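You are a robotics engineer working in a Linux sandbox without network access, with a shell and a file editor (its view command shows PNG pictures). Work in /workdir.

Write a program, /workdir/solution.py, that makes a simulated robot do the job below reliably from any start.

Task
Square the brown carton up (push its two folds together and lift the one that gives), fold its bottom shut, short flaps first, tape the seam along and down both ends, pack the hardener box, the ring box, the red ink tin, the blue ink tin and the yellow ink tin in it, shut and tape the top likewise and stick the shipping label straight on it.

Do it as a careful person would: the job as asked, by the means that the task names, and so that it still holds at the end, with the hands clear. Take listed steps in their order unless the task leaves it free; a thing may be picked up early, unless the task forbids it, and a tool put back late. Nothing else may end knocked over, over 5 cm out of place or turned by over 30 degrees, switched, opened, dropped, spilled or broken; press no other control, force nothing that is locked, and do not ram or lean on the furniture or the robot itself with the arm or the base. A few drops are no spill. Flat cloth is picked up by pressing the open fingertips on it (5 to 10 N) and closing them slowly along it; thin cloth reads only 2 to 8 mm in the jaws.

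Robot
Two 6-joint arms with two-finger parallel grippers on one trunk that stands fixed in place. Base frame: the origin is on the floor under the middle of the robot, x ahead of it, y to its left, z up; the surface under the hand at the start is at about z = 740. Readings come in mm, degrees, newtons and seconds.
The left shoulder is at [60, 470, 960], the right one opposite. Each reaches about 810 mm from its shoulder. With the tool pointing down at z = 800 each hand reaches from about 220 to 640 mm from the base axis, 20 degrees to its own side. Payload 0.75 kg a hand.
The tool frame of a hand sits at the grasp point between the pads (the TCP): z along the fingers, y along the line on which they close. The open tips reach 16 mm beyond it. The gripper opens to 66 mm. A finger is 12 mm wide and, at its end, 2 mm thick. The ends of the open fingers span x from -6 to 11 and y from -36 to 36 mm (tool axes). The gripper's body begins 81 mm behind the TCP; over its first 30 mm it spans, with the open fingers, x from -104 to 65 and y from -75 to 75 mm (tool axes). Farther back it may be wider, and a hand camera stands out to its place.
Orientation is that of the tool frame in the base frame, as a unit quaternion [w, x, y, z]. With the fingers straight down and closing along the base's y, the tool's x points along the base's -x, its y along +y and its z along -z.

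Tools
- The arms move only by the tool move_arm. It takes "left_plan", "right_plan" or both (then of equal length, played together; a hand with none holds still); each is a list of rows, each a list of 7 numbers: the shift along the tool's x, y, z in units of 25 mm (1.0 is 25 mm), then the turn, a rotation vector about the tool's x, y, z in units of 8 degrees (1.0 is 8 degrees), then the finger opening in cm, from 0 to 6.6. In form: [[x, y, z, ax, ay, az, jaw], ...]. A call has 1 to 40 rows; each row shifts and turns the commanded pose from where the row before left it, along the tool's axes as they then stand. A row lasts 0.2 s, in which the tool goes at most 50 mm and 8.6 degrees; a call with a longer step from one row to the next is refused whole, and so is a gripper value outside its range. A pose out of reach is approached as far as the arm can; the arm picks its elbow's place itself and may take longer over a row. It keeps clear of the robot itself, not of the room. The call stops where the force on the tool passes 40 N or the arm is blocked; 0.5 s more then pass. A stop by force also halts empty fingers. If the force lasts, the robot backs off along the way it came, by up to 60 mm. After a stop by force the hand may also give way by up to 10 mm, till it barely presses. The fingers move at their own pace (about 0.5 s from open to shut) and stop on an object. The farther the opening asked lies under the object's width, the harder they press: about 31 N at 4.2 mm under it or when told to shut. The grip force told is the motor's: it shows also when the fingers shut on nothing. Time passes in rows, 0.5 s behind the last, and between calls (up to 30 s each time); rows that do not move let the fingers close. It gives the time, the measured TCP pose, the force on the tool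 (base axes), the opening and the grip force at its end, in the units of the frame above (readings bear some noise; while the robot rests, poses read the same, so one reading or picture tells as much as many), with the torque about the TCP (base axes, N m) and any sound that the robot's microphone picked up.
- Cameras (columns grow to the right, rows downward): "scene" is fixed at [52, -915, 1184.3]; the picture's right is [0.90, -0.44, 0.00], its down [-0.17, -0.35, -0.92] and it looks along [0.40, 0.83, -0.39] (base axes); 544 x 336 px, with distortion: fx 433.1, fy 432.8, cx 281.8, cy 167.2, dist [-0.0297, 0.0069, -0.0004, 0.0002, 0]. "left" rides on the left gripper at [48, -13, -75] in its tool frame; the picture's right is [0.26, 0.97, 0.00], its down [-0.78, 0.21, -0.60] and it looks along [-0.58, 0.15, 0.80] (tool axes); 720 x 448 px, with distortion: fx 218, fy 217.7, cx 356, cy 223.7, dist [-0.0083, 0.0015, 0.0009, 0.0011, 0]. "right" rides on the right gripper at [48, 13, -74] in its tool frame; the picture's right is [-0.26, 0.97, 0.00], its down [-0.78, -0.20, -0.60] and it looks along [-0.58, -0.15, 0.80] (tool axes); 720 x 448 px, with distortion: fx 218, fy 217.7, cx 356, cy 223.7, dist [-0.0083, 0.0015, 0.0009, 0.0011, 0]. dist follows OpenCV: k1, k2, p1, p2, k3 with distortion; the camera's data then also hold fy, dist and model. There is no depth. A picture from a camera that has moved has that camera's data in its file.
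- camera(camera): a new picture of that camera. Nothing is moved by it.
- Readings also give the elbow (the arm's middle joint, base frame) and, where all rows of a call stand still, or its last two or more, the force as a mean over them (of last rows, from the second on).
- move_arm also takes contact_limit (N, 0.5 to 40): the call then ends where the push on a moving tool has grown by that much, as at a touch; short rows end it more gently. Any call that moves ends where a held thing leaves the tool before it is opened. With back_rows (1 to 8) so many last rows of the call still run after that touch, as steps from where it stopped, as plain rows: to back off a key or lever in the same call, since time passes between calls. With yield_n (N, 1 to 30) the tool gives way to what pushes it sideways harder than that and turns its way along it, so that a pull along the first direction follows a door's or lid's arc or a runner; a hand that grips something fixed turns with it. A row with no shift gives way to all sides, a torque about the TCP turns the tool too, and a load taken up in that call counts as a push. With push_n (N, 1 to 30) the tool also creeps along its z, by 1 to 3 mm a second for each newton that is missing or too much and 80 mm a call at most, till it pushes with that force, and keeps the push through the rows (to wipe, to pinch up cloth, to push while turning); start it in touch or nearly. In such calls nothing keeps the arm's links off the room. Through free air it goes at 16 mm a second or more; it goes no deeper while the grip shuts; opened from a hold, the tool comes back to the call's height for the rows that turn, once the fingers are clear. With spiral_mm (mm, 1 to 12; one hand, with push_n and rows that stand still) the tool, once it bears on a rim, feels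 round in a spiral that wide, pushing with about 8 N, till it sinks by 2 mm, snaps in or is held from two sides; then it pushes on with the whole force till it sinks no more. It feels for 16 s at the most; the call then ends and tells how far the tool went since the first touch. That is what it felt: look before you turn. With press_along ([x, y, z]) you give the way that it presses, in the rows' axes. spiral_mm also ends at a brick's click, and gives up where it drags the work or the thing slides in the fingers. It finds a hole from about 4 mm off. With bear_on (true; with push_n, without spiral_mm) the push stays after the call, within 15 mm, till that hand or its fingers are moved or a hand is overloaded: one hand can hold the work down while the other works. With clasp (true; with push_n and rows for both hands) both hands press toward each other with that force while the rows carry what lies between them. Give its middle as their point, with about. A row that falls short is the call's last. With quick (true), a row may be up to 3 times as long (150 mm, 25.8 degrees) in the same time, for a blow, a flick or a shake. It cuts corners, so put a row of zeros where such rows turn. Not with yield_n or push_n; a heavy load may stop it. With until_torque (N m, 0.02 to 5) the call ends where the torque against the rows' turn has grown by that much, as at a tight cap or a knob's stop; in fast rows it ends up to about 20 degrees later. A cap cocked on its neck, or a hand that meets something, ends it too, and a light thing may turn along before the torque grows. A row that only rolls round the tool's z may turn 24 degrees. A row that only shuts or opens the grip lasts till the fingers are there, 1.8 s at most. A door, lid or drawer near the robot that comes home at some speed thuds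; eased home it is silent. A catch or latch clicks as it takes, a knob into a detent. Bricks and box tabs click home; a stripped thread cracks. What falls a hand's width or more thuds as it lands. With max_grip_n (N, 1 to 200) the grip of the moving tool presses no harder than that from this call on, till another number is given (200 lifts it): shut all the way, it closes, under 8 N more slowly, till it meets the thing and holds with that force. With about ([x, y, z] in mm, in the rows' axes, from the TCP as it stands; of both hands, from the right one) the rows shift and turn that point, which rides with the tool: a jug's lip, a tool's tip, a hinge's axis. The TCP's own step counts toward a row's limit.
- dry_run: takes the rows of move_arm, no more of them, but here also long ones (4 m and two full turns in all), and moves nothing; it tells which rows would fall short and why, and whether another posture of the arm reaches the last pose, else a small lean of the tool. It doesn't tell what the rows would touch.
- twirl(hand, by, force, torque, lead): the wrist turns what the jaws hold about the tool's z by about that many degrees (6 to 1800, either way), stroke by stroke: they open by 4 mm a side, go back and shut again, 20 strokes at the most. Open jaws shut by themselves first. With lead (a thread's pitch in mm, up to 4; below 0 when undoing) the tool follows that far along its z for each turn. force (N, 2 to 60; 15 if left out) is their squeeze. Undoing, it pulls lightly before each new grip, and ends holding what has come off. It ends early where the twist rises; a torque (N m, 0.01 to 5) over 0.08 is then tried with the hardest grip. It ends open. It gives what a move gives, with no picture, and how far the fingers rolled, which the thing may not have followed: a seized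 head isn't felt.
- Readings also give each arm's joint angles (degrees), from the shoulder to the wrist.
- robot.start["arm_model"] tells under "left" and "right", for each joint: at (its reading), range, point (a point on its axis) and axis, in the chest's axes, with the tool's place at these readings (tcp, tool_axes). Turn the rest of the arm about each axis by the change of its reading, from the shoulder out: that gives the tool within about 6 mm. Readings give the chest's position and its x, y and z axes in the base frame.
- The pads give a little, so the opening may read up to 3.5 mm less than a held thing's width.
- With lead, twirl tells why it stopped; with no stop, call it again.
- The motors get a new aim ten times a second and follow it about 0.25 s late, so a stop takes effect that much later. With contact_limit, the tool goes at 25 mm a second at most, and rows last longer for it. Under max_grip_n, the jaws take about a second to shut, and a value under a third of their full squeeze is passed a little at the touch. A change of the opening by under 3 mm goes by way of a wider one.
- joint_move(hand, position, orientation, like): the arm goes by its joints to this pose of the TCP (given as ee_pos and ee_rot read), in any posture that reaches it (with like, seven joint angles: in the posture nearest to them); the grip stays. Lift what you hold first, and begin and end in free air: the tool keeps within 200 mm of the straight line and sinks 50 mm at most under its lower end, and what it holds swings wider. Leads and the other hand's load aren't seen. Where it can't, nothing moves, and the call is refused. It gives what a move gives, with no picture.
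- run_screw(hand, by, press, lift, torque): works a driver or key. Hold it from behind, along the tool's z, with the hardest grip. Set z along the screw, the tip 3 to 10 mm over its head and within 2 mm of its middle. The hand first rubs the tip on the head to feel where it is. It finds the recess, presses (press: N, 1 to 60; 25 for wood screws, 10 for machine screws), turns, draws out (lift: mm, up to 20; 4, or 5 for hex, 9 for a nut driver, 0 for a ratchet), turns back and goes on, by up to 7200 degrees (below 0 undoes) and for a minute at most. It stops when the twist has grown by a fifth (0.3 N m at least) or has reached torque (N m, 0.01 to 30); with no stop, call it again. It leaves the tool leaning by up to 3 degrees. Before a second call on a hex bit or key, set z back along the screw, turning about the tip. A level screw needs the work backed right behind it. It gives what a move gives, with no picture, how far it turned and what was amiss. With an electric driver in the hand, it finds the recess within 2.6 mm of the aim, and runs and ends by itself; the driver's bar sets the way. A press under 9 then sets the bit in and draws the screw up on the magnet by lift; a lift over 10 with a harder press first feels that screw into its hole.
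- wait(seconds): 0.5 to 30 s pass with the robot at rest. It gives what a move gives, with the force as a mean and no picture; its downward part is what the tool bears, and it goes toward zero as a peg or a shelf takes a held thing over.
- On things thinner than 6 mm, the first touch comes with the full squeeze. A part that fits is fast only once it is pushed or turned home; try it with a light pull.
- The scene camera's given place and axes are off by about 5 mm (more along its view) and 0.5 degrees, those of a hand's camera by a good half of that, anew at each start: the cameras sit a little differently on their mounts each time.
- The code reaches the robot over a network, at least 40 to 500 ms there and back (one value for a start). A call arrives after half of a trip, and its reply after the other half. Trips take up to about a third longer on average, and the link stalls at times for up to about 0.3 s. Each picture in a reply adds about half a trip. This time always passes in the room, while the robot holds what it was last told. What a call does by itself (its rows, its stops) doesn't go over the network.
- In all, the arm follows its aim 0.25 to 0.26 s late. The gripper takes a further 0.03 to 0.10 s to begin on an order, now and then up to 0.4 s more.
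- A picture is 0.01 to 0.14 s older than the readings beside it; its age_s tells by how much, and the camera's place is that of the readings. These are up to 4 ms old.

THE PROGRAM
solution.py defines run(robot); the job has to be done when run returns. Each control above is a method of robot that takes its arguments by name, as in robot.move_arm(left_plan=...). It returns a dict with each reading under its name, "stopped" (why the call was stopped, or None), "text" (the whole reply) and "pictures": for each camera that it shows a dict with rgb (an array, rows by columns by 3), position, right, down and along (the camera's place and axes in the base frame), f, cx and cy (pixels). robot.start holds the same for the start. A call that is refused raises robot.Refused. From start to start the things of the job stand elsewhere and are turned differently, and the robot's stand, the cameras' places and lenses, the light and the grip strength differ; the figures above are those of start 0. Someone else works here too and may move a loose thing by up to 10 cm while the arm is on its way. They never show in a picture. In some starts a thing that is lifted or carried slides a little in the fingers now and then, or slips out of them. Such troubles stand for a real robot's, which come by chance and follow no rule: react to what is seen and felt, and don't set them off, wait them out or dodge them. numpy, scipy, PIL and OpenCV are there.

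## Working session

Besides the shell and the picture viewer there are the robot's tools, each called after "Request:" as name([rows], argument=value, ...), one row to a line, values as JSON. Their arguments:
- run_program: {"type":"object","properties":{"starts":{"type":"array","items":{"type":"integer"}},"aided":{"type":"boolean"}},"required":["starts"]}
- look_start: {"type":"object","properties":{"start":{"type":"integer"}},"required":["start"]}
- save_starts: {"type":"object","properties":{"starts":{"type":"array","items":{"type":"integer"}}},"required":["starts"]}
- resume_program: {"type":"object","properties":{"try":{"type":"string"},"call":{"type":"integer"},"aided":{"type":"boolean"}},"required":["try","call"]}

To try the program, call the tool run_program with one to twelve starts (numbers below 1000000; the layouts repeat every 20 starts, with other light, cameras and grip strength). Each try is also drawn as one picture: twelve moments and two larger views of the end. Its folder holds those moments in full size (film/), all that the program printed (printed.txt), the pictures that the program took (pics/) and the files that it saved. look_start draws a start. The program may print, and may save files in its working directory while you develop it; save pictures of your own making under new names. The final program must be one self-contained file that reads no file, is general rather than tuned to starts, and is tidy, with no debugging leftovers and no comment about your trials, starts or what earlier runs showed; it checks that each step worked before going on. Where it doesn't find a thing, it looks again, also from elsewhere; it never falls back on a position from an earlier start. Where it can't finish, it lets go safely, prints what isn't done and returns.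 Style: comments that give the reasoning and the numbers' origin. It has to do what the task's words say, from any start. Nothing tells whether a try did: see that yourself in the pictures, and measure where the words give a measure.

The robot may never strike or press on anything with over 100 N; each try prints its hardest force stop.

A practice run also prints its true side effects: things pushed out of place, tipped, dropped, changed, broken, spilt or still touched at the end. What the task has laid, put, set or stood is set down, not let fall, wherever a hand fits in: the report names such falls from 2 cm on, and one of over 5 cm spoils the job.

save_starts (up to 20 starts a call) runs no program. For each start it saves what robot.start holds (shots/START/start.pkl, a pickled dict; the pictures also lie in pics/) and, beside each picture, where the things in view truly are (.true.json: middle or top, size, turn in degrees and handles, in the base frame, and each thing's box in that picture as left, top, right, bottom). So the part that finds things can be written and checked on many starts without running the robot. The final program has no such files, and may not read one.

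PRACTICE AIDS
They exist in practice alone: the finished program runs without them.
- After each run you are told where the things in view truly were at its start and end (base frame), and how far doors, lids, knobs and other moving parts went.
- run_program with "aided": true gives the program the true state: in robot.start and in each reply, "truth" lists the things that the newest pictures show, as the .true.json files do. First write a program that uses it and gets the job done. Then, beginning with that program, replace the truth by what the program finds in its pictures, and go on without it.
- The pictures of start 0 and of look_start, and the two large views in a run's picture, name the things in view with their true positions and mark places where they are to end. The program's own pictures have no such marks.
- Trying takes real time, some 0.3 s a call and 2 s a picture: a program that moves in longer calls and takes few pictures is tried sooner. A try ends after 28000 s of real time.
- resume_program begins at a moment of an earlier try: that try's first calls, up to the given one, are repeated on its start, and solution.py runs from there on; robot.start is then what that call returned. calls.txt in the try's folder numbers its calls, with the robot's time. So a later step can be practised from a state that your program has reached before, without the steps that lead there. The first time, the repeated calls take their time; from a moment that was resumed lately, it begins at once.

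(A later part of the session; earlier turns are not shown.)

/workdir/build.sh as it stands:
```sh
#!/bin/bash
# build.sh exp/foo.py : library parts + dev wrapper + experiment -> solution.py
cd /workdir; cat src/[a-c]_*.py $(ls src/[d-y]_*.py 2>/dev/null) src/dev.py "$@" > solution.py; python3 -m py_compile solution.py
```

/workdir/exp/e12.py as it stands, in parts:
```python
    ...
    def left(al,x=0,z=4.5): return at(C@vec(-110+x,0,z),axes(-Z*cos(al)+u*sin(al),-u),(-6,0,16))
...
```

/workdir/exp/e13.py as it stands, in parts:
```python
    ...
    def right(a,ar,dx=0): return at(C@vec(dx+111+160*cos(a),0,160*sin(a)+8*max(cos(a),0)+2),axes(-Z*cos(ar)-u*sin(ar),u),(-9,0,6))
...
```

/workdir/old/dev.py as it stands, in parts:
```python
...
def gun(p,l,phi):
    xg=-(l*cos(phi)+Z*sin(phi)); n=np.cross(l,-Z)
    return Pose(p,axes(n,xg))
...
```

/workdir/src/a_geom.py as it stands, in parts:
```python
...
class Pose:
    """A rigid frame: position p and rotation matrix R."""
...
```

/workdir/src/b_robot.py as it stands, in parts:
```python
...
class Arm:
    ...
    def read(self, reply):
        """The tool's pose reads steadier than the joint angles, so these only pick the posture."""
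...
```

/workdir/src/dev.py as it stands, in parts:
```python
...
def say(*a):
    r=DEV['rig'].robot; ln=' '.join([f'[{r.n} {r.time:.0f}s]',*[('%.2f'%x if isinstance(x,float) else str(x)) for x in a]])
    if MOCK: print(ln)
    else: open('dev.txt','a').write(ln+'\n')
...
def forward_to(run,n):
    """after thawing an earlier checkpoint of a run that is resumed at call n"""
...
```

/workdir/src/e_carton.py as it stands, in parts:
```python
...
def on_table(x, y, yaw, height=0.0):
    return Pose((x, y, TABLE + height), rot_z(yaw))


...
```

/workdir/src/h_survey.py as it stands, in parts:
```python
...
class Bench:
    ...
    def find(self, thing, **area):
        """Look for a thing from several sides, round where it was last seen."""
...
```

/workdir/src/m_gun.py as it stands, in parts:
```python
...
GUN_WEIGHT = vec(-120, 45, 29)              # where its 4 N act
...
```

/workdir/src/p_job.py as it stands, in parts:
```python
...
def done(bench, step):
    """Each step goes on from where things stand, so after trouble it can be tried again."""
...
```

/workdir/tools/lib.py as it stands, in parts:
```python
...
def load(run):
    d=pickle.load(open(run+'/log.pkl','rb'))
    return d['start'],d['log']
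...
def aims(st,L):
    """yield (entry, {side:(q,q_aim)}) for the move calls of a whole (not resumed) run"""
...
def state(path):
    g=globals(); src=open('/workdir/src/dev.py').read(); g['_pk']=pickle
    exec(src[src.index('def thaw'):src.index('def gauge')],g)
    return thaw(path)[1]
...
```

```bash
cd /workdir; cat src/m_gun.py
```

```text
# ----------------------------------------------------------------------------------------------
# Handling the tape gun, with the right hand
# ----------------------------------------------------------------------------------------------

ROLLER, ROLLER_RADIUS = vec(0, 0, 31), 12.0
GUN_WEIGHT = vec(-120, 45, 29)              # where its 4 N act
TAIL = vec(-240, 34, 29)                    # held here, it swings freely between the fingers
# The tool in the gun's frame, taken as flat as the table allows. Lifted, the gun then swings in
# the jaws by up to 20 degrees, at which its handle bears on the hand.
GUN_TAKEN = Pose((-203, 33.5, 22), axes(X * sin(38) - Z * cos(38), X))
GUN_SWUNG = [GUN_TAKEN.turned(rot_y(-swing), GUN_TAKEN @ (12 * Z)) for swing in (2, 11, 20)]
# Should it slide toward the fingertips, it swings farther.
GUN_SLID = [GUN_TAKEN.turned(rot_y(-swing), GUN_TAKEN @ (12 * Z)).moved(25 * Z) for swing in (5, 25)]
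GUN_BALLS = np.array([(0, 0, 15, 14), (0, 0, 43, 14), (-35, 15, 19, 25), (-105.5, 59, 29, 60)]
                     + [(x, 34, 29, 20) for x in (-185, -215, -245, -278)], float)


def gun_balls(grip):
    return np.column_stack([grip.inv() @ GUN_BALLS[:, :3], GUN_BALLS[:, 3]])


def holds_gun(arm):
    return 15 < arm.width < 38      # its handle measures 22 by 34


def sight_gun(bench, cameras=(), guesses=None):
    """Find where the gun sits in the jaws and, with other cameras, where the loaded hand is."""
    rig, arm, options = bench.rig, bench.rig.right, []
    if not holds_gun(arm):
        raise Slipped(bench.gun)
    own, others = rig.look("right"), [rig.look(camera) for camera in cameras]
    own.free[:] = 1
    for guess in guesses or [bench.gun_grip]:
        def in_hand(numbers):
            return Pose(numbers[:3], from_rotvec(numbers[3:6])) @ guess.inv()

        def parts(numbers):
            read = own.tool @ in_hand(numbers)
            true = read.moved(numbers[6:])
            return [([own], "red", [read @ HUB, read @ HANDLE_FRONT]), (others[:1], "red", [true @ HUB, true @ HANDLE]),
                    (others[1:], "red", [true @ HANDLE]), (others[1:], "tape", [true @ ROLL])]

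        numbers, agreement = fit(parts, np.r_[np.zeros(6), bench.gun_shift], [8, 2, 8, 3, 6, 3, 5, 5, 5],
                                 bench.carton.but(upper=[90] * 4).blocks, reaches=(14, 9, 5, 3))
        options.append((agreement, in_hand(numbers).inv(), numbers[6:]))
    agreement, grip, shift = roomiest(options)
    note("gun in hand", (agreement, grip.p, atan2(grip.R[0, 2], -grip.R[2, 2]), grip.inv() @ ROLLER, shift))
    if agreement < 0.5 and not guesses:
        return sight_gun(bench, cameras, GUN_SWUNG + GUN_SLID)
    bench.gun_grip, bench.gun_shift, arm.held = grip, shift, gun_balls(grip)
    arm.touch_point, arm.load_point = grip.inv() @ ROLLER, grip.inv() @ GUN_WEIGHT


def gun_grasp(bench, pose):
    """The room to take the gun where it lies, and the tool there: steeper near the robot's stand.
    It must lie on its plate with its head pointing away from the robot."""
    arm, options, above = bench.rig.right, [], (pose @ GUN_TAKEN).moved(90 * Z)
    for steeper in range(0, 40, 6):
        grasp = pose @ GUN_TAKEN.turned(rot_y(steeper), GUN_TAKEN @ (6 * Z))
        room = ease(arm, [above, above.toward(grasp, 0.5), grasp], bench.blocks(bench.gun), 50, near=inverse("right", above))[0]
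        options.append((min(room, 12) - steeper / 10, grasp))
    room, grasp = roomiest(options)
    lies_well = pose.R[2, 2] > 0.99 and pose.p[2] < TABLE + 10 and cos(pose.yaw - homeward(arm, grasp.p)) < -0.25
    return room if lies_well else -np.inf, grasp


def on_tail(gun, lean, hold):
    """The jaws on the handle's tail, closing along a line that is turned by `hold` round it from the
    gun's y. The tool comes from above and leans away from the head."""
    across = gun.R @ rot_x(hold) @ Y
    down = unit(across[2] * across - Z)
    along = rot(across, lean * np.sign(np.cross(across, down) @ gun.R[:, 0])) @ down
    return touching(gun @ TAIL, axes(along, np.cross(across, along)), PAD)


def laying_gun(gun, hold):
    """The tool as the hanging gun is swung head first toward its place and goes down round its roller.
    Held by the handle's edges it lands on its roll's rim, and is then rolled over till it tips,
    which takes its head 22 degrees to the right."""
    on_edge = hold % 180
    gun = gun.turned(rot_z(on_edge / 4), gun @ TAIL)
    way = [on_tail(gun, lean, hold - on_edge).moved(ahead * gun.R[:, 0] + up * Z) for lean, ahead, up in
           ((0, 130, 290), (25, 160, 280), (50, 190, 270), (50, 190, 230), (45, 120, 200), (35, 60, 150), (22, 20, 85), (12, 2, 15))]
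    return way + [on_tail(gun, 10, hold - part * on_edge).moved(on_edge / 15 * Z) for part in (0.85, 0.7, 0.55, 0.4)]


def laying_plan(bench, hold):
    """The room to lay the hanging gun down where it can be taken, that place and the first joint angles."""
    blocks, options = bench.blocks(bench.gun), []
    for place in product((300, 350, 400), (-600, -520, -440, -360), range(-45, 46, 15)):
        pose = on_table(*place) @ Pose(TAIL * (-1, -1, 0))
        way = laying_gun(pose, hold)
        room, q = ease(bench.rig.right, [*way, way[-1].ahead(-80)], blocks, 30)
        if room > 0:
            swept = block(pose, (-292, 70), (-30, 115 + hold % 180), (0, 60))
            room = min(room, gap_of_blocks([swept], blocks), gun_grasp(bench, pose)[0] + 8)
        options.append((room - abs(place[2]) / 30, pose, q))
    return roomiest(options)


def lay_gun_down(bench):
    rig, arm = bench.rig, bench.rig.right
    pose, q = best([laying_plan(bench, bench.gun_hangs)], "lay the tape gun down", -3)
    travel(rig, bench.blocks(bench.gun), right=q - arm.error(q))
    way = laying_gun(pose, bench.gun_hangs)
    rig.move(right=way[:-4], step=10)
    bench.gun.pose, bench.gun_hangs, arm.load, arm.held = pose, 0, 0.0, None
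    rig.move(right=way[-4:], step=6, turn=3)
    rig.grip(arm, OPEN)
    rig.move(right=way[-1].ahead(-80), step=12)
    bench.find(bench.gun)


def nudge_gun(bench):
    """With shut fingers, draw a gun that cannot be gripped where it lies toward the free middle of
    the hand's reach: by pressing on its roll, else by pushing the side of its handle."""
    rig, arm, gun, options = bench.rig, bench.rig.right, bench.gun, []
    wheel, across = gun.pose @ ROLL.mean(0), heading(gun.pose.yaw + 90)
    inward = unit((vec(430, -440, 0) - wheel) * (1, 1, 0))
    across *= np.sign(across @ inward)
    top = vec(*wheel[:2], (gun.pose @ ROLL)[:, 2].max() + 2)
    for start, shift, push in (top, 90 * inward, 12), (gun.pose @ TAIL - 30 * across, 110 * across, 0):
        for lean, swerve, spin in product((-10, 10, 30) if push else (10, 30, 50), (0, -40, 40), range(0, 360, 45)):
            R = attitude(lean, homeward(arm, start) + swerve, spin)
            first, last = touching(start, R), touching(start + shift, R)
            way = [first.moved(60 * Z), first.moved(8 * Z), Press(first, -push * Z), Press(last, -push * Z), last.moved(60 * Z)]
            room, q = ease(arm, way, bench.blocks(gun), 0, touched=gun.blocks)
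            options.append((min(room, 8 + push - lean / 20 - abs(swerve) / 40), way, q))
    way, q = best(options, "get at the tape gun", -2)
    rig.grip(arm, 0, max_grip_n=15)
    travel(rig, bench.blocks(), right=q - arm.error(q))
    if bench.stayed(gun, [rig.look("right"), rig.look("scene")], within=20):
        rig.move(right=way, step=6)
        bench.find(gun)


def hang_plan(bench):
    """The room to lift the gun by its tail, the tool's lean and hold, the lift and the first joint angles."""
    gun, options = bench.gun, []
    home = (SHOULDER["right"] - gun.pose @ TAIL) * (1, 1, 0)
    lift = (TABLE + 320 - (gun.pose @ TAIL)[2]) * Z + (np.linalg.norm(home) - 350) / 1.5 * unit(home)
    for hold in (90, 180, 270, 360):
        if abs((gun.pose.R @ rot_x(hold))[2, 1]) < 0.75:
            laying_room = laying_plan(bench, hold)[0]
            for lean, askew in product(range(-20, 41, 10), (0, -12, 12)):
                grasp = on_tail(gun.pose, lean, hold + askew)
                way = [grasp.ahead(-90), *(grasp.moved(part * lift) for part in (0, 0.3, 0.65, 1))]
                room, q = ease(bench.rig.right, way, bench.blocks(gun), touched=gun.blocks)
                options.append((min(room, laying_room, 15 - abs(lean) / 10 - abs(askew) / 4), lean, hold, askew, lift, q))
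    return roomiest(options)


def hang_gun(bench):
    """Lift a gun that cannot be taken as it lies by its tail, so that it hangs head down."""
    rig, arm, gun, plan = bench.rig, bench.rig.right, bench.gun, hang_plan(bench)
    if plan[0] < 2:
        return nudge_gun(bench)
    lean, hold, askew, lift, q = best([plan], "pick the tape gun up")
    arm.jaw = OPEN
    travel(rig, bench.blocks(), right=q - arm.error(q))
    if not bench.stayed(gun, [rig.look("right"), rig.look("scene")], within=20):
        return
    grasp = on_tail(gun.pose, lean, hold + askew)
    if close_on_gun(rig, [grasp.ahead(-35), grasp], 16):       # at half the grip it hangs within 20 degrees of plumb
        bench.gun_hangs, arm.load, arm.load_point = hold, 4.0, PAD
        rig.move(right=grasp.moved(lift), step=10)
        arm.held = np.array([(0, 0, 140, 70), (0, 0, 220, 40)], float)
        if not holds_gun(arm):
            raise Slipped(gun)


def close_on_gun(rig, approach, force):
    """Go in and grip. If the hand does not get there or finds no handle, it goes back, open."""
    arm, start = rig.right, rig.right.goal
    for goal in approach:
        if rig.move(right=goal, step=10) or np.linalg.norm(arm.pose.p - goal.p) > 14:
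            break
        rig.settle(arm)
    if np.linalg.norm(arm.pose.p - approach[-1].p) < 7:
        rig.grip(arm, 0, max_grip_n=force)
    if not holds_gun(arm):
        rig.grip(arm, OPEN)
        rig.move(right=start)
    return holds_gun(arm)


def grasp_gun(bench):
    rig, arm, gun = bench.rig, bench.rig.right, bench.gun
    arm.jaw = 50
    travel(rig, bench.blocks(), right=(gun.pose @ GUN_TAKEN).moved(90 * Z))
    if not bench.stayed(gun, [rig.look("right"), rig.look("scene")]):
        return
    if not bench.gun_fallen and np.linalg.norm(gun.pose @ GUN_WEIGHT - bench.gun_home @ GUN_WEIGHT) > 35:
        bench.gun_home = gun.pose           # someone has put it there
    grasp, flat = gun_grasp(bench, gun.pose)[1], gun.pose @ GUN_TAKEN
    if close_on_gun(rig, [grasp.moved(35 * Z), grasp], 200):
        bench.gun_grip, arm.load, arm.load_point = GUN_SWUNG[1], 4.0, GUN_TAKEN.inv() @ GUN_WEIGHT
        rig.move(right=flat.moved(80 * Z), step=10, turn=3)
        rig.move(right=flat.moved(120 * Z))
        sight_gun(bench, guesses=GUN_SWUNG + GUN_SLID)


def gun_slid(bench):
    """How far the jaws are from where they should hold the handle, in the gun's frame."""
    return bench.gun_grip @ (12 * Z) - GUN_TAKEN @ (12 * Z)


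def take_gun(bench):
    """From however it lies. If it has slid in the jaws by a third of its handle's height, it is taken anew."""
    for _ in range(16):
        if bench.gun_hangs:
            lay_gun_down(bench)
        elif not bench.rig.right.load:
            (grasp_gun if gun_grasp(bench, bench.gun.pose)[0] > 0 else hang_gun)(bench)
        elif gun_slid(bench)[2] > 10:
            put_gun_back(bench)
        else:
            return
    raise Trouble("the tape gun could not be picked up")


def put_gun_back(bench):
    """Its head meets the table first, and it swings back in the jaws as the hand goes on down."""
    rig, arm, gun = bench.rig, bench.rig.right, bench.gun
    gun.pose = bench.gun_home
    travel(rig, bench.blocks(gun), right=(gun.pose @ GUN_TAKEN).moved((115 + 2 * max(gun_slid(bench)[2], 0)) * Z))
    rig.settle(arm)
    sight_gun(bench)
    grasp, flat = (pose.moved(gun.pose.R @ gun_slid(bench)) for pose in (gun_grasp(bench, gun.pose)[1], gun.pose @ GUN_TAKEN))
    rig.move(right=flat.moved(60 * Z), step=8)
    if not holds_gun(arm):
        raise Slipped(gun)
    arm.load, arm.held, arm.touch_point = 0.0, None, TIP * Z
    rig.move(right=[grasp.moved(10 * Z), Press(grasp, -3 * Z)], step=8, turn=3)
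    tell("gun down")
    arm.bias = np.zeros(6)
    rig.move(right=arm.pose.moved(Z))       # a hand that still pressed would drop on the table as it opens
    tell("gun eased")
    rig.grip(arm, 50)
    rig.move(right=[arm.pose.moved(35 * Z), flat.moved(90 * Z)], step=15)
    bench.gun_fallen = not bench.stayed(gun, [rig.look("right"), rig.look("scene")], within=25)


def find_fallen_gun(bench):
    rig, arm = bench.rig, bench.rig.right
    bench.gun.pose = on_table(*(arm.pose @ arm.load_point)[:2], 0) @ Pose(GUN_WEIGHT * (-1, -1, 0))
    arm.load, arm.held, arm.touch_point, bench.gun_hangs, bench.gun_fallen = 0.0, None, TIP * Z, 0, True
    rig.grip(arm, OPEN)
    bench.find(bench.gun)
    for neighbour in (bench.leaflet, bench.feeder):
        if gap_of_blocks(bench.gun.blocks, neighbour.blocks) < 5:
            bench.find(neighbour)
```

```bash
cd /workdir; awk -F'[][ ]' '$2>=238 && $2<=246' runs/089_start57/dev.txt | cut -c1-160; sed -n 240,245p runs/089_start57/calls.txt; cat > exp/gd5.py <<'E'
RESUME="089_start57/ck_long.pkl"
def main(bench):
    forward_to('089_start57',243)
    bench.carton.upper[2:]=90; bench.gun_fallen=True; bench.gun.pose=on_table(520,-300,0)@Pose(GUN_WEIGHT*(-1,-1,0))
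    bench.find(bench.gun)
    say(done(bench,tidy_up))
E
./build.sh exp/gd5.py
```

```text
[238 468s] [126.  -2.  87.]: L err[-0.1 -1.7  0.2] F[-2.  2. 22.] w65 R err[-3.8  3.4  0. ] F[-3. -4. -6.] w24
[239 472s] heard rip
[239 472s] [126.  39.  83.]: L err[-0.2 -1.7  0.2] F[-1.  0. 22.] w65 R err[-3.4  3.9 -4. ] F[ 4. -2. -8.] w24
[240 474s] [128.  39.  83.]: L err[-0.  -1.7  0.2] F[-1.  0. 21.] w65 R err[ 0.4 -0.9 -2.6] F[ 5.  2. -3.] w22
[241 477s] heard snap
[241 477s] [132. -10.  87.]: L err[-0.  -1.7  0.2] F[-2.  0. 21.] w65 R err[ 0.  -0.7  2.5] F[ 1.  0. -1.] w22
[243 481s] stopped: stopped in row 6 (right hand): the held thing left the tool; the commanded pose is now the measured one
[243 481s] [126. -10.  87.]: L err[0. 0. 0.] F[-2.  4.  5.] w66 R err[0. 0. 0.] F[-0. -0.  0.] w0
[243 481s] TROUBLE line  done tape_end tape_seam along_wall roll <run_path>.Slipped: the tape gun slipped out of the hand
240 474.4 s move_arm
241 477.1 s move_arm
242 478.4 s move_arm
243 480.9 s move_arm
244 482.0 s move_arm
245 483.7 s move_arm
```

Request:
resume_program(try="089_start57", call=243)

```text
start 57: the program ran to its end; ended at 762 s after 137 calls; force stops 0; side effects: none; picture: runs/096_start57/film.png
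truly, at the start (base frame, mm): brown carton middle [424.0, -214.0, 742.0], turned -100.0 degrees; hardener box middle [329.0, 229.0, 756.0], turned -44.0 degrees; brown carton inside top [380.0, -205.0, 823.0], turned -100.0 degrees; ring box middle [438.0, -19.0, 752.0], turned 91.0 degrees; ink tin middle [344.0, -17.0, 760.0], turned -18.0 degrees; ink tin middle [465.0, 111.0, 760.0], turned -159.0 degrees; ink tin middle [382.0, 102.0, 760.0], turned -82.0 degrees; shipping label middle [549.0, 61.0, 815.0], turned -91.0 degrees; brown carton left bottom flap middle [344.0, -168.0, 748.0], turned to 0.0 degrees (shut 90.0, open 0.0); brown carton front bottom flap middle [334.0, -197.0, 742.0], turned to 0.0 degrees (shut 90.0, open 0.0); brown carton left wall middle [430.0, -184.0, 748.0], turned to 2.0 degrees (shut 90.0, open 0.0); brown carton back bottom flap middle [305.0, -354.0, 751.0], turned to 0.0 degrees (shut 90.0, open 0.0); brown carton back wall middle [395.0, -371.0, 751.0], turned to 178.0 degrees (shut 90.0, open 0.0); brown carton left top flap middle [516.0, -200.0, 748.0], turned to 0.0 degrees (shut 90.0, open 0.0); brown carton right bottom flap middle [304.0, -384.0, 745.0], turned to -0.0 degrees (shut 90.0, open 0.0); brown carton front top flap middle [514.0, -230.0, 742.0], turned to 0.0 degrees (shut 90.0, open 0.0)
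truly, at the end (base frame, mm): brown carton middle [306.0, -145.0, 871.0], turned -39.0 degrees; hardener box middle [329.0, 229.0, 756.0], turned -44.0 degrees; brown carton inside top [358.0, -82.0, 916.0], turned -39.0 degrees; ring box middle [325.0, 372.0, 752.0], turned 41.0 degrees; ink tin middle [420.0, 313.0, 760.0], turned 30.0 degrees; ink tin middle [539.0, 296.0, 760.0], turned -155.0 degrees; ink tin middle [465.0, 222.0, 760.0], turned -82.0 degrees; shipping label middle [549.0, 61.0, 815.0], turned -91.0 degrees; brown carton left bottom flap middle [302.0, -35.0, 912.0], turned to 98.2 degrees (shut 90.0, open 0.0); brown carton back bottom flap middle [387.0, -42.0, 946.0], turned to 53.5 degrees (shut 90.0, open 0.0); brown carton front bottom flap middle [327.0, -120.0, 946.0], turned to 53.5 degrees (shut 90.0, open 0.0); red tape gun middle [550.0, -505.0, 769.0], turned 23.0 degrees; brown carton left wall middle [270.0, -10.0, 871.0], turned to 90.9 degrees (shut 90.0, open 0.0); brown carton back wall middle [408.0, -17.0, 871.0], turned to 89.1 degrees (shut 90.0, open 0.0); brown carton right bottom flap middle [412.0, -127.0, 913.0], turned to 97.5 degrees (shut 90.0, open 0.0); brown carton left top flap middle [270.0, -10.0, 784.0], turned to 0.0 degrees (shut 90.0, open 0.0)
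truly, parts that move: brown carton left bottom flap turns from 90 (shut) to 0 (open) degrees: 0 at the start, 0 to 164.6 on the way, 98.2 at the end; brown carton front bottom flap turns from 90 (shut) to 0 (open) degrees: 0 at the start, -1.5 to 90.6 on the way, 53.5 at the end; brown carton left wall turns from 90 (shut) to 0 (open) degrees: 2 at the start, 2 to 135 on the way, 90.9 at the end; brown carton back bottom flap turns from 90 (shut) to 0 (open) degrees: 0 at the start, -1.5 to 90.6 on the way, 53.5 at the end; brown carton back wall turns from 90 (shut) to 0 (open) degrees: 178 at the start, 45 to 178 on the way, 89.1 at the end; brown carton left top flap turns from 90 (shut) to 0 (open) degrees: 0 at the start, 0 to 0 on the way, 0 at the end; brown carton right bottom flap turns from 90 (shut) to 0 (open) degrees: -0 at the start, -0 to 163.2 on the way, 97.5 at the end; brown carton front top flap turns from 90 (shut) to 0 (open) degrees: 0 at the start, -0.1 to 2.9 on the way, 1.4 at the end
Trouble: the tape gun could not be picked up.
```

```bash
cd /workdir; grep -v -E "\. (look|work|carton|close look|held|gun options) |seen:|heard|-4[45].8\]" runs/096_start57/dev.txt | cut -c1-150 | sed -n 1,60p
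```

```text
[246 484s]  . find 0.62 P[419.  18. 958.]z[-0.03, -1.0, -0.03]y180
[248 489s]  . find 0.74 P[ 546. -182.  838.]z[1.0, -0.04, 0.01]y-92
[248 489s]  . get at the tape gun 10.13 [ 30.  54.  35.  23.  71. 162.]
[252 507s]  . tape gun 0.58 [-8.9  0.2  0. ]
[256 524s]  . find 0.62 P[ 513. -181.  830.]z[0.95, -0.32, 0.03]y-108
[258 529s]  . find 0.67 P[ 523. -186.  813.]z[0.97, -0.25, -0.0]y-104
[260 535s]  . find 0.70 P[ 524. -185.  811.]z[0.97, -0.25, 0.0]y-104
[260 535s]  . get at the tape gun 10.66 [ 30.  54.  35.  23.  71. 161.]
[264 552s]  . tape gun 0.48 [-1.9  0.4  0. ]
[268 569s]  . find 0.72 P[ 497. -217.  754.]z[0.96, -0.27, 0.01]y-105
[268 569s]  . pick the tape gun up 3.23 -20 90 12 [-160.9 -131.4  143.9] [ 38.  47.  30.   2.  82. 152.]
[271 583s]  . tape gun 0.59 [0.4 4.8 0. ]
[279 602s]  . lay the tape gun down 20.00 P[ 590. -634.  740.]z[0.0, 0.0, 1.0]y0 [-11.  12.  73.   0.  95. -33.]
[288 635s]  . find 0.76 P[ 584. -648.  740.]z[0.0, 0.0, 1.0]y-6
[291 642s]  . tape gun 0.73 [-1.7 -1.   0. ]
[297 650s]  . tape gun 0.74 [0.2 0.  0. ]
[303 658s]  . tape gun 0.71 [1.3 3.8 0. ]
[309 666s]  . tape gun 0.73 [-0.   0.4  0. ]
[315 673s]  . tape gun 0.72 [-0.2 -0.4  0. ]
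[321 680s]  . tape gun 0.73 [-0.  -0.2  0. ]
[327 688s]  . tape gun 0.73 [ 0.2 -0.2  0. ]
[333 696s]  . tape gun 0.72 [-0.7 -0.6  0. ]
[339 704s]  . tape gun 0.72 [3.2 9.  0. ]
[342 706s]  . tape gun 0.72 [ 0.1 -0.   0. ]
[348 715s]  . tape gun 0.72 [2.9 4.8 0. ]
[354 723s]  . tape gun 0.70 [ 4.8 21.9  0. ]
[354 723s] TROUBLE line  done tidy_up take_gun <run_path>.Trouble: the tape gun could not be picked up
[360 730s]  . tape gun 0.75 [ 0.1 -0.3  0. ]
[369 744s]  . gun in hand 0.95 [-204.    34.3   20.1] 54.77 [126.8  35.9 159.9] [0. 0. 0.]
[373 750s]  . gun in hand 0.80 [-204.    34.3   20.1] 54.92 [126.4  35.7 160.2] [0. 0. 0.]
[375 756s] gun down: L err[-1.  -0.9  3.9] F[ 1. -2. -1.] w66 R err[1.5 1.1 0. ] F[-5.  0.  9.] w22
[376 757s] gun eased: L err[-0.9 -0.8  4. ] F[ 0. -2. -0.] w66 R err[ 2.   0.8 -0.8] F[-2.  0.  2.] w22
[380 761s]  . tape gun 0.68 [4.5 2.3 0. ]
[380 761s] True
```

```bash
cd /workdir; cat > tmp/gb.py <<'E'
exec(open('/workdir/tools/lib.py').read())
run=sys.argv[1]; a,b=map(int,sys.argv[2:4])
st,L=load('/workdir/runs/'+run)
for e,o in aims(st,L):
    if a<=e['n']<=b and 'right_plan' in e['kw']:
        r=e['reply']; print(e['n'],len(e['kw']['right_plan']),np.round(r['right_ee_pos']),o['right'][0].round(),'w',r['right_width'],np.round(r['right_wrist_force']),(r['stopped'] or '')[:40])
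E
python3 tmp/gb.py 096_start57 289 303; python3 tmp/gb.py 096_start57 355 367; grep -n "could not" runs/090_start69/dev.txt | cut -c1-60
```

```text
289 29 [ 368. -592.  849.] [-30.  -1. 148. 102.  14.  64.] w 50.8 [ 0. -0.  1.] 
292 6 [ 366. -590.  796.] [-29.  12. 150. 141.  21.  22.] w 50.8 [ 1. -0.  3.] 
293 1 [ 366. -590.  795.] [-29.  12. 150. 142.  21.  21.] w 65.8 [ 0. -1.  3.] 
294 2 [ 370. -593.  851.] [-30.  -1. 148. 101.  14.  64.] w 65.8 [-1.  1. -1.] 
295 1 [ 367. -591.  851.] [-29.  -2. 149. 102.  13.  64.] w 51.2 [ 2. -1. -1.] 
298 6 [ 367. -591.  798.] [-29.  12. 150. 142.  21.  21.] w 50.2 [ 1. -1.  1.] 
299 1 [ 365. -590.  796.] [-29.  12. 150. 144.  21.  20.] w 66.0 [ 1. -1.  2.] 
300 2 [ 368. -589.  850.] [-29.  -1. 149. 105.  13.  62.] w 66.0 [-1.  0. -1.] 
301 1 [ 369. -589.  853.] [-29.  -2. 149. 104.  13.  62.] w 49.8 [-1.  2. -0.] 
357 4 [ 373. -594.  851.] [-34.   1. 146.  93.  21.  64.] w 66.0 [ 3. -3. -2.] 
358 2 [ 395. -614.  857.] [-38.   6. 139.  80.  29.  66.] w 52.0 [-3.  2.  1.] 
361 6 [ 395. -613.  800.] [-38.  17. 140. 104.  29.  39.] w 50.0 [ 1. -1.  2.] 
362 2 [ 394. -618.  802.] [-38.  17. 140. 104.  28.  38.] w 50.0 [ 1. -0. -3.] 
363 4 [ 396. -622.  767.] [-39.  25. 139. 117.  31.  24.] w 50.0 [-2.  2.  3.] 
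364 2 [ 394. -624.  768.] [-39.  24. 139. 118.  30.  23.] w 50.0 [ 2. -2. -4.] 
365 2 [ 394. -621.  768.] [-38.  24. 139. 117.  30.  24.] w 50.0 [-2.  1.  0.] 
366 1 [ 394. -621.  768.] [-38.  24. 139. 117.  30.  24.] w 21.8 [-3.  1.  2.] 
367 8 [ 393. -619.  848.] [-39.   7. 139.  85.  27.  60.] w 21.6 [ 0.  1. -7.] 
283:[578 930s] TROUBLE line  done tape_end take_gun <run_pat
```

```bash
cd /workdir; grep -n "bias" src/[a-y]_*.py | cut -c1-140; cat > tmp/bi.py <<'E'
exec(open('/workdir/tools/lib.py').read())
from collections import defaultdict
B=defaultdict(list)
for f in sorted(glob.glob('/workdir/runs/08[89]_*/ck_*.pkl')+glob.glob('/workdir/runs/090_*/ck_*.pkl')):
    D=state(f[14:]); r=D['rig']; B[f.split('ck_')[1][:-4]].append(np.r_[r.left.bias,r.right.bias])
for k in 'clear square stood short long taped upright flared packed short2 long2 taped2 label pressed'.split():
    A=np.array(B[k]); print(k.ljust(8),'max',np.abs(A).max(0),'mean',A.mean(0))
E
python3 tmp/bi.py;  python3 tmp/gb.py 090_start69 487 503
```

```text
src/b_robot.py:50:    pose that the robot has been commanded, which leads the goal by the friction and by `bias`."""
src/b_robot.py:57:        self.bias = np.zeros(6)
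src/b_robot.py:124:        ahead = (self.lead + DROOP + self.bias + self.give(q, push, self.touch_point)
src/b_robot.py:270:                arm.bias += 0.6 * np.clip(lack, -4, 4)
src/j_square.py:93:        arm.bias += arm.joints_for(crease.moved(-0.7 * (miss + 0.2) * Z), arm.q) - arm.goal_q
src/j_square.py:114:    bias = right.bias.copy()
src/j_square.py:118:    apart, right.bias = follow(goals[:2], 3), bias
src/m_gun.py:238:    arm.bias = np.zeros(6)
src/p_job.py:57:        arm.bias = np.zeros(6)
clear    max [0.5 0.7 0.7 1.7 0.5 1.4 0.  0.  0.  0.  0.  0. ] mean [-0.1 -0.2 -0.  -0.9  0.   0.4  0.   0.   0.   0.   0.   0. ]
square   max [0.3 0.6 0.9 1.2 0.6 0.5 0.4 0.6 0.3 2.1 0.4 1.9] mean [-0.  -0.2  0.2  0.1 -0.  -0.2 -0.2 -0.2  0.  -1.1 -0.1  0.8]
stood    max [0.3 0.9 0.4 0.6 0.5 0.4 0.5 0.7 0.4 0.9 0.5 0.6] mean [ 0.  -0.7 -0.1  0.1 -0.3 -0.1  0.  -0.4 -0.  -0.3 -0.3  0.2]
short    max [0.3 1.1 0.6 0.3 0.4 0.3 0.2 0.8 0.7 0.3 0.5 0.3] mean [ 0.  -0.8 -0.3  0.1 -0.1 -0.   0.  -0.6 -0.4 -0.1 -0.2  0.1]
long     max [0.4 1.3 1.6 0.7 1.  0.6 0.5 1.1 0.7 1.1 0.5 1.2] mean [ 0.1 -0.3  0.2 -0.1 -0.3 -0.   0.   0.2 -0.4  0.1 -0.   0. ]
taped    max [0.5 0.8 0.9 0.6 0.6 0.7 1.2 0.9 1.4 2.7 1.4 3. ] mean [ 0.   0.1 -0.2  0.  -0.   0.   0.  -0.1 -0.1 -0.5 -0.2  0.4]
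upright  max [0.3 1.4 1.1 0.5 0.6 0.6 1.1 1.2 0.8 1.7 1.  0.9] mean [ 0.  -0.7 -0.1  0.2 -0.1 -0.1  0.1 -0.2  0.  -0.  -0.   0. ]
flared   max [0.3 1.4 1.  0.5 0.7 0.4 0.6 1.3 0.7 0.6 0.6 0.6] mean [ 0.  -0.6 -0.1  0.  -0.1  0.   0.1 -0.5 -0.1  0.1 -0.1  0. ]
packed   max [0.3 1.7 1.2 0.7 0.7 0.4 0.6 1.3 0.7 0.8 0.6 0.4] mean [-0.  -0.8 -0.1  0.1 -0.2  0.1  0.1 -0.5 -0.1  0.1 -0.1  0. ]
short2   max [0.4 1.4 1.1 1.2 0.7 0.7 0.6 2.2 1.2 0.8 0.9 0.6] mean [ 0.  -0.4 -0.3  0.2 -0.1  0.   0.1 -1.  -0.   0.2 -0.3 -0.1]
long2    max [0.3 1.  1.2 0.9 0.5 0.9 1.  0.9 0.8 3.  0.8 2.8] mean [ 0.  -0.1 -0.3 -0.2 -0.1  0.2 -0.1  0.  -0.2  0.7  0.  -0.6]
taped2   max [0.4 0.9 0.9 0.4 0.8 0.9 0.6 1.2 1.3 4.2 1.  4.5] mean [-0.1 -0.  -0.2  0.  -0.1 -0.1 -0.  -0.2 -0.1 -0.6 -0.1  0.6]
label    max [0.4 1.2 1.  1.3 0.6 0.9 0.7 1.4 1.3 2.5 0.7 0.8] mean [-0.  -0.6 -0.3 -0.3 -0.1  0.1  0.  -0.3  0.   0.2 -0.1  0. ]
pressed  max [0.4 1.2 1.  1.3 0.6 0.9 0.8 1.9 2.  2.6 1.  0.6] mean [-0.  -0.6 -0.3 -0.3 -0.1  0.1  0.  -0.4  0.1  0.3 -0.1 -0.1]
487 1 [ 359. -538.  802.] [-30.  10. 148.  92.  28.  39.] w 66.0 [-2.  0.  1.] 
488 2 [ 357. -537.  859.] [-35.  -1. 149.  79.  35.  52.] w 66.0 [ 3. -1. -2.] 
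489 1 [ 356. -537.  860.] [-35.  -2. 149.  80.  35.  51.] w 50.0 [ 3. -1. -2.] 
492 6 [ 360. -537.  802.] [-30.  10. 148.  91.  28.  39.] w 50.0 [-2.  0.  2.] 
493 1 [ 362. -538.  803.] [-30.  11. 148.  93.  28.  38.] w 66.0 [-1. -0.  2.] 
494 2 [ 357. -537.  860.] [-34.  -2. 149.  80.  35.  52.] w 66.0 [ 2. -1. -2.] 
495 1 [ 356. -536.  860.] [-35.  -2. 149.  79.  36.  52.] w 50.0 [ 0.  2. -1.] 
498 6 [ 359. -538.  804.] [-31.  10. 148.  91.  28.  39.] w 50.0 [-3.  1.  2.] 
499 1 [ 359. -538.  804.] [-31.  10. 148.  91.  28.  39.] w 66.0 [-2.  1.  1.] 
500 2 [ 357. -537.  859.] [-35.  -1. 149.  79.  35.  52.] w 66.0 [ 3. -1. -2.] 
501 1 [ 356. -536.  859.] [-35.  -2. 149.  79.  36.  52.] w 50.0 [ 2. -1. -2.] 
```

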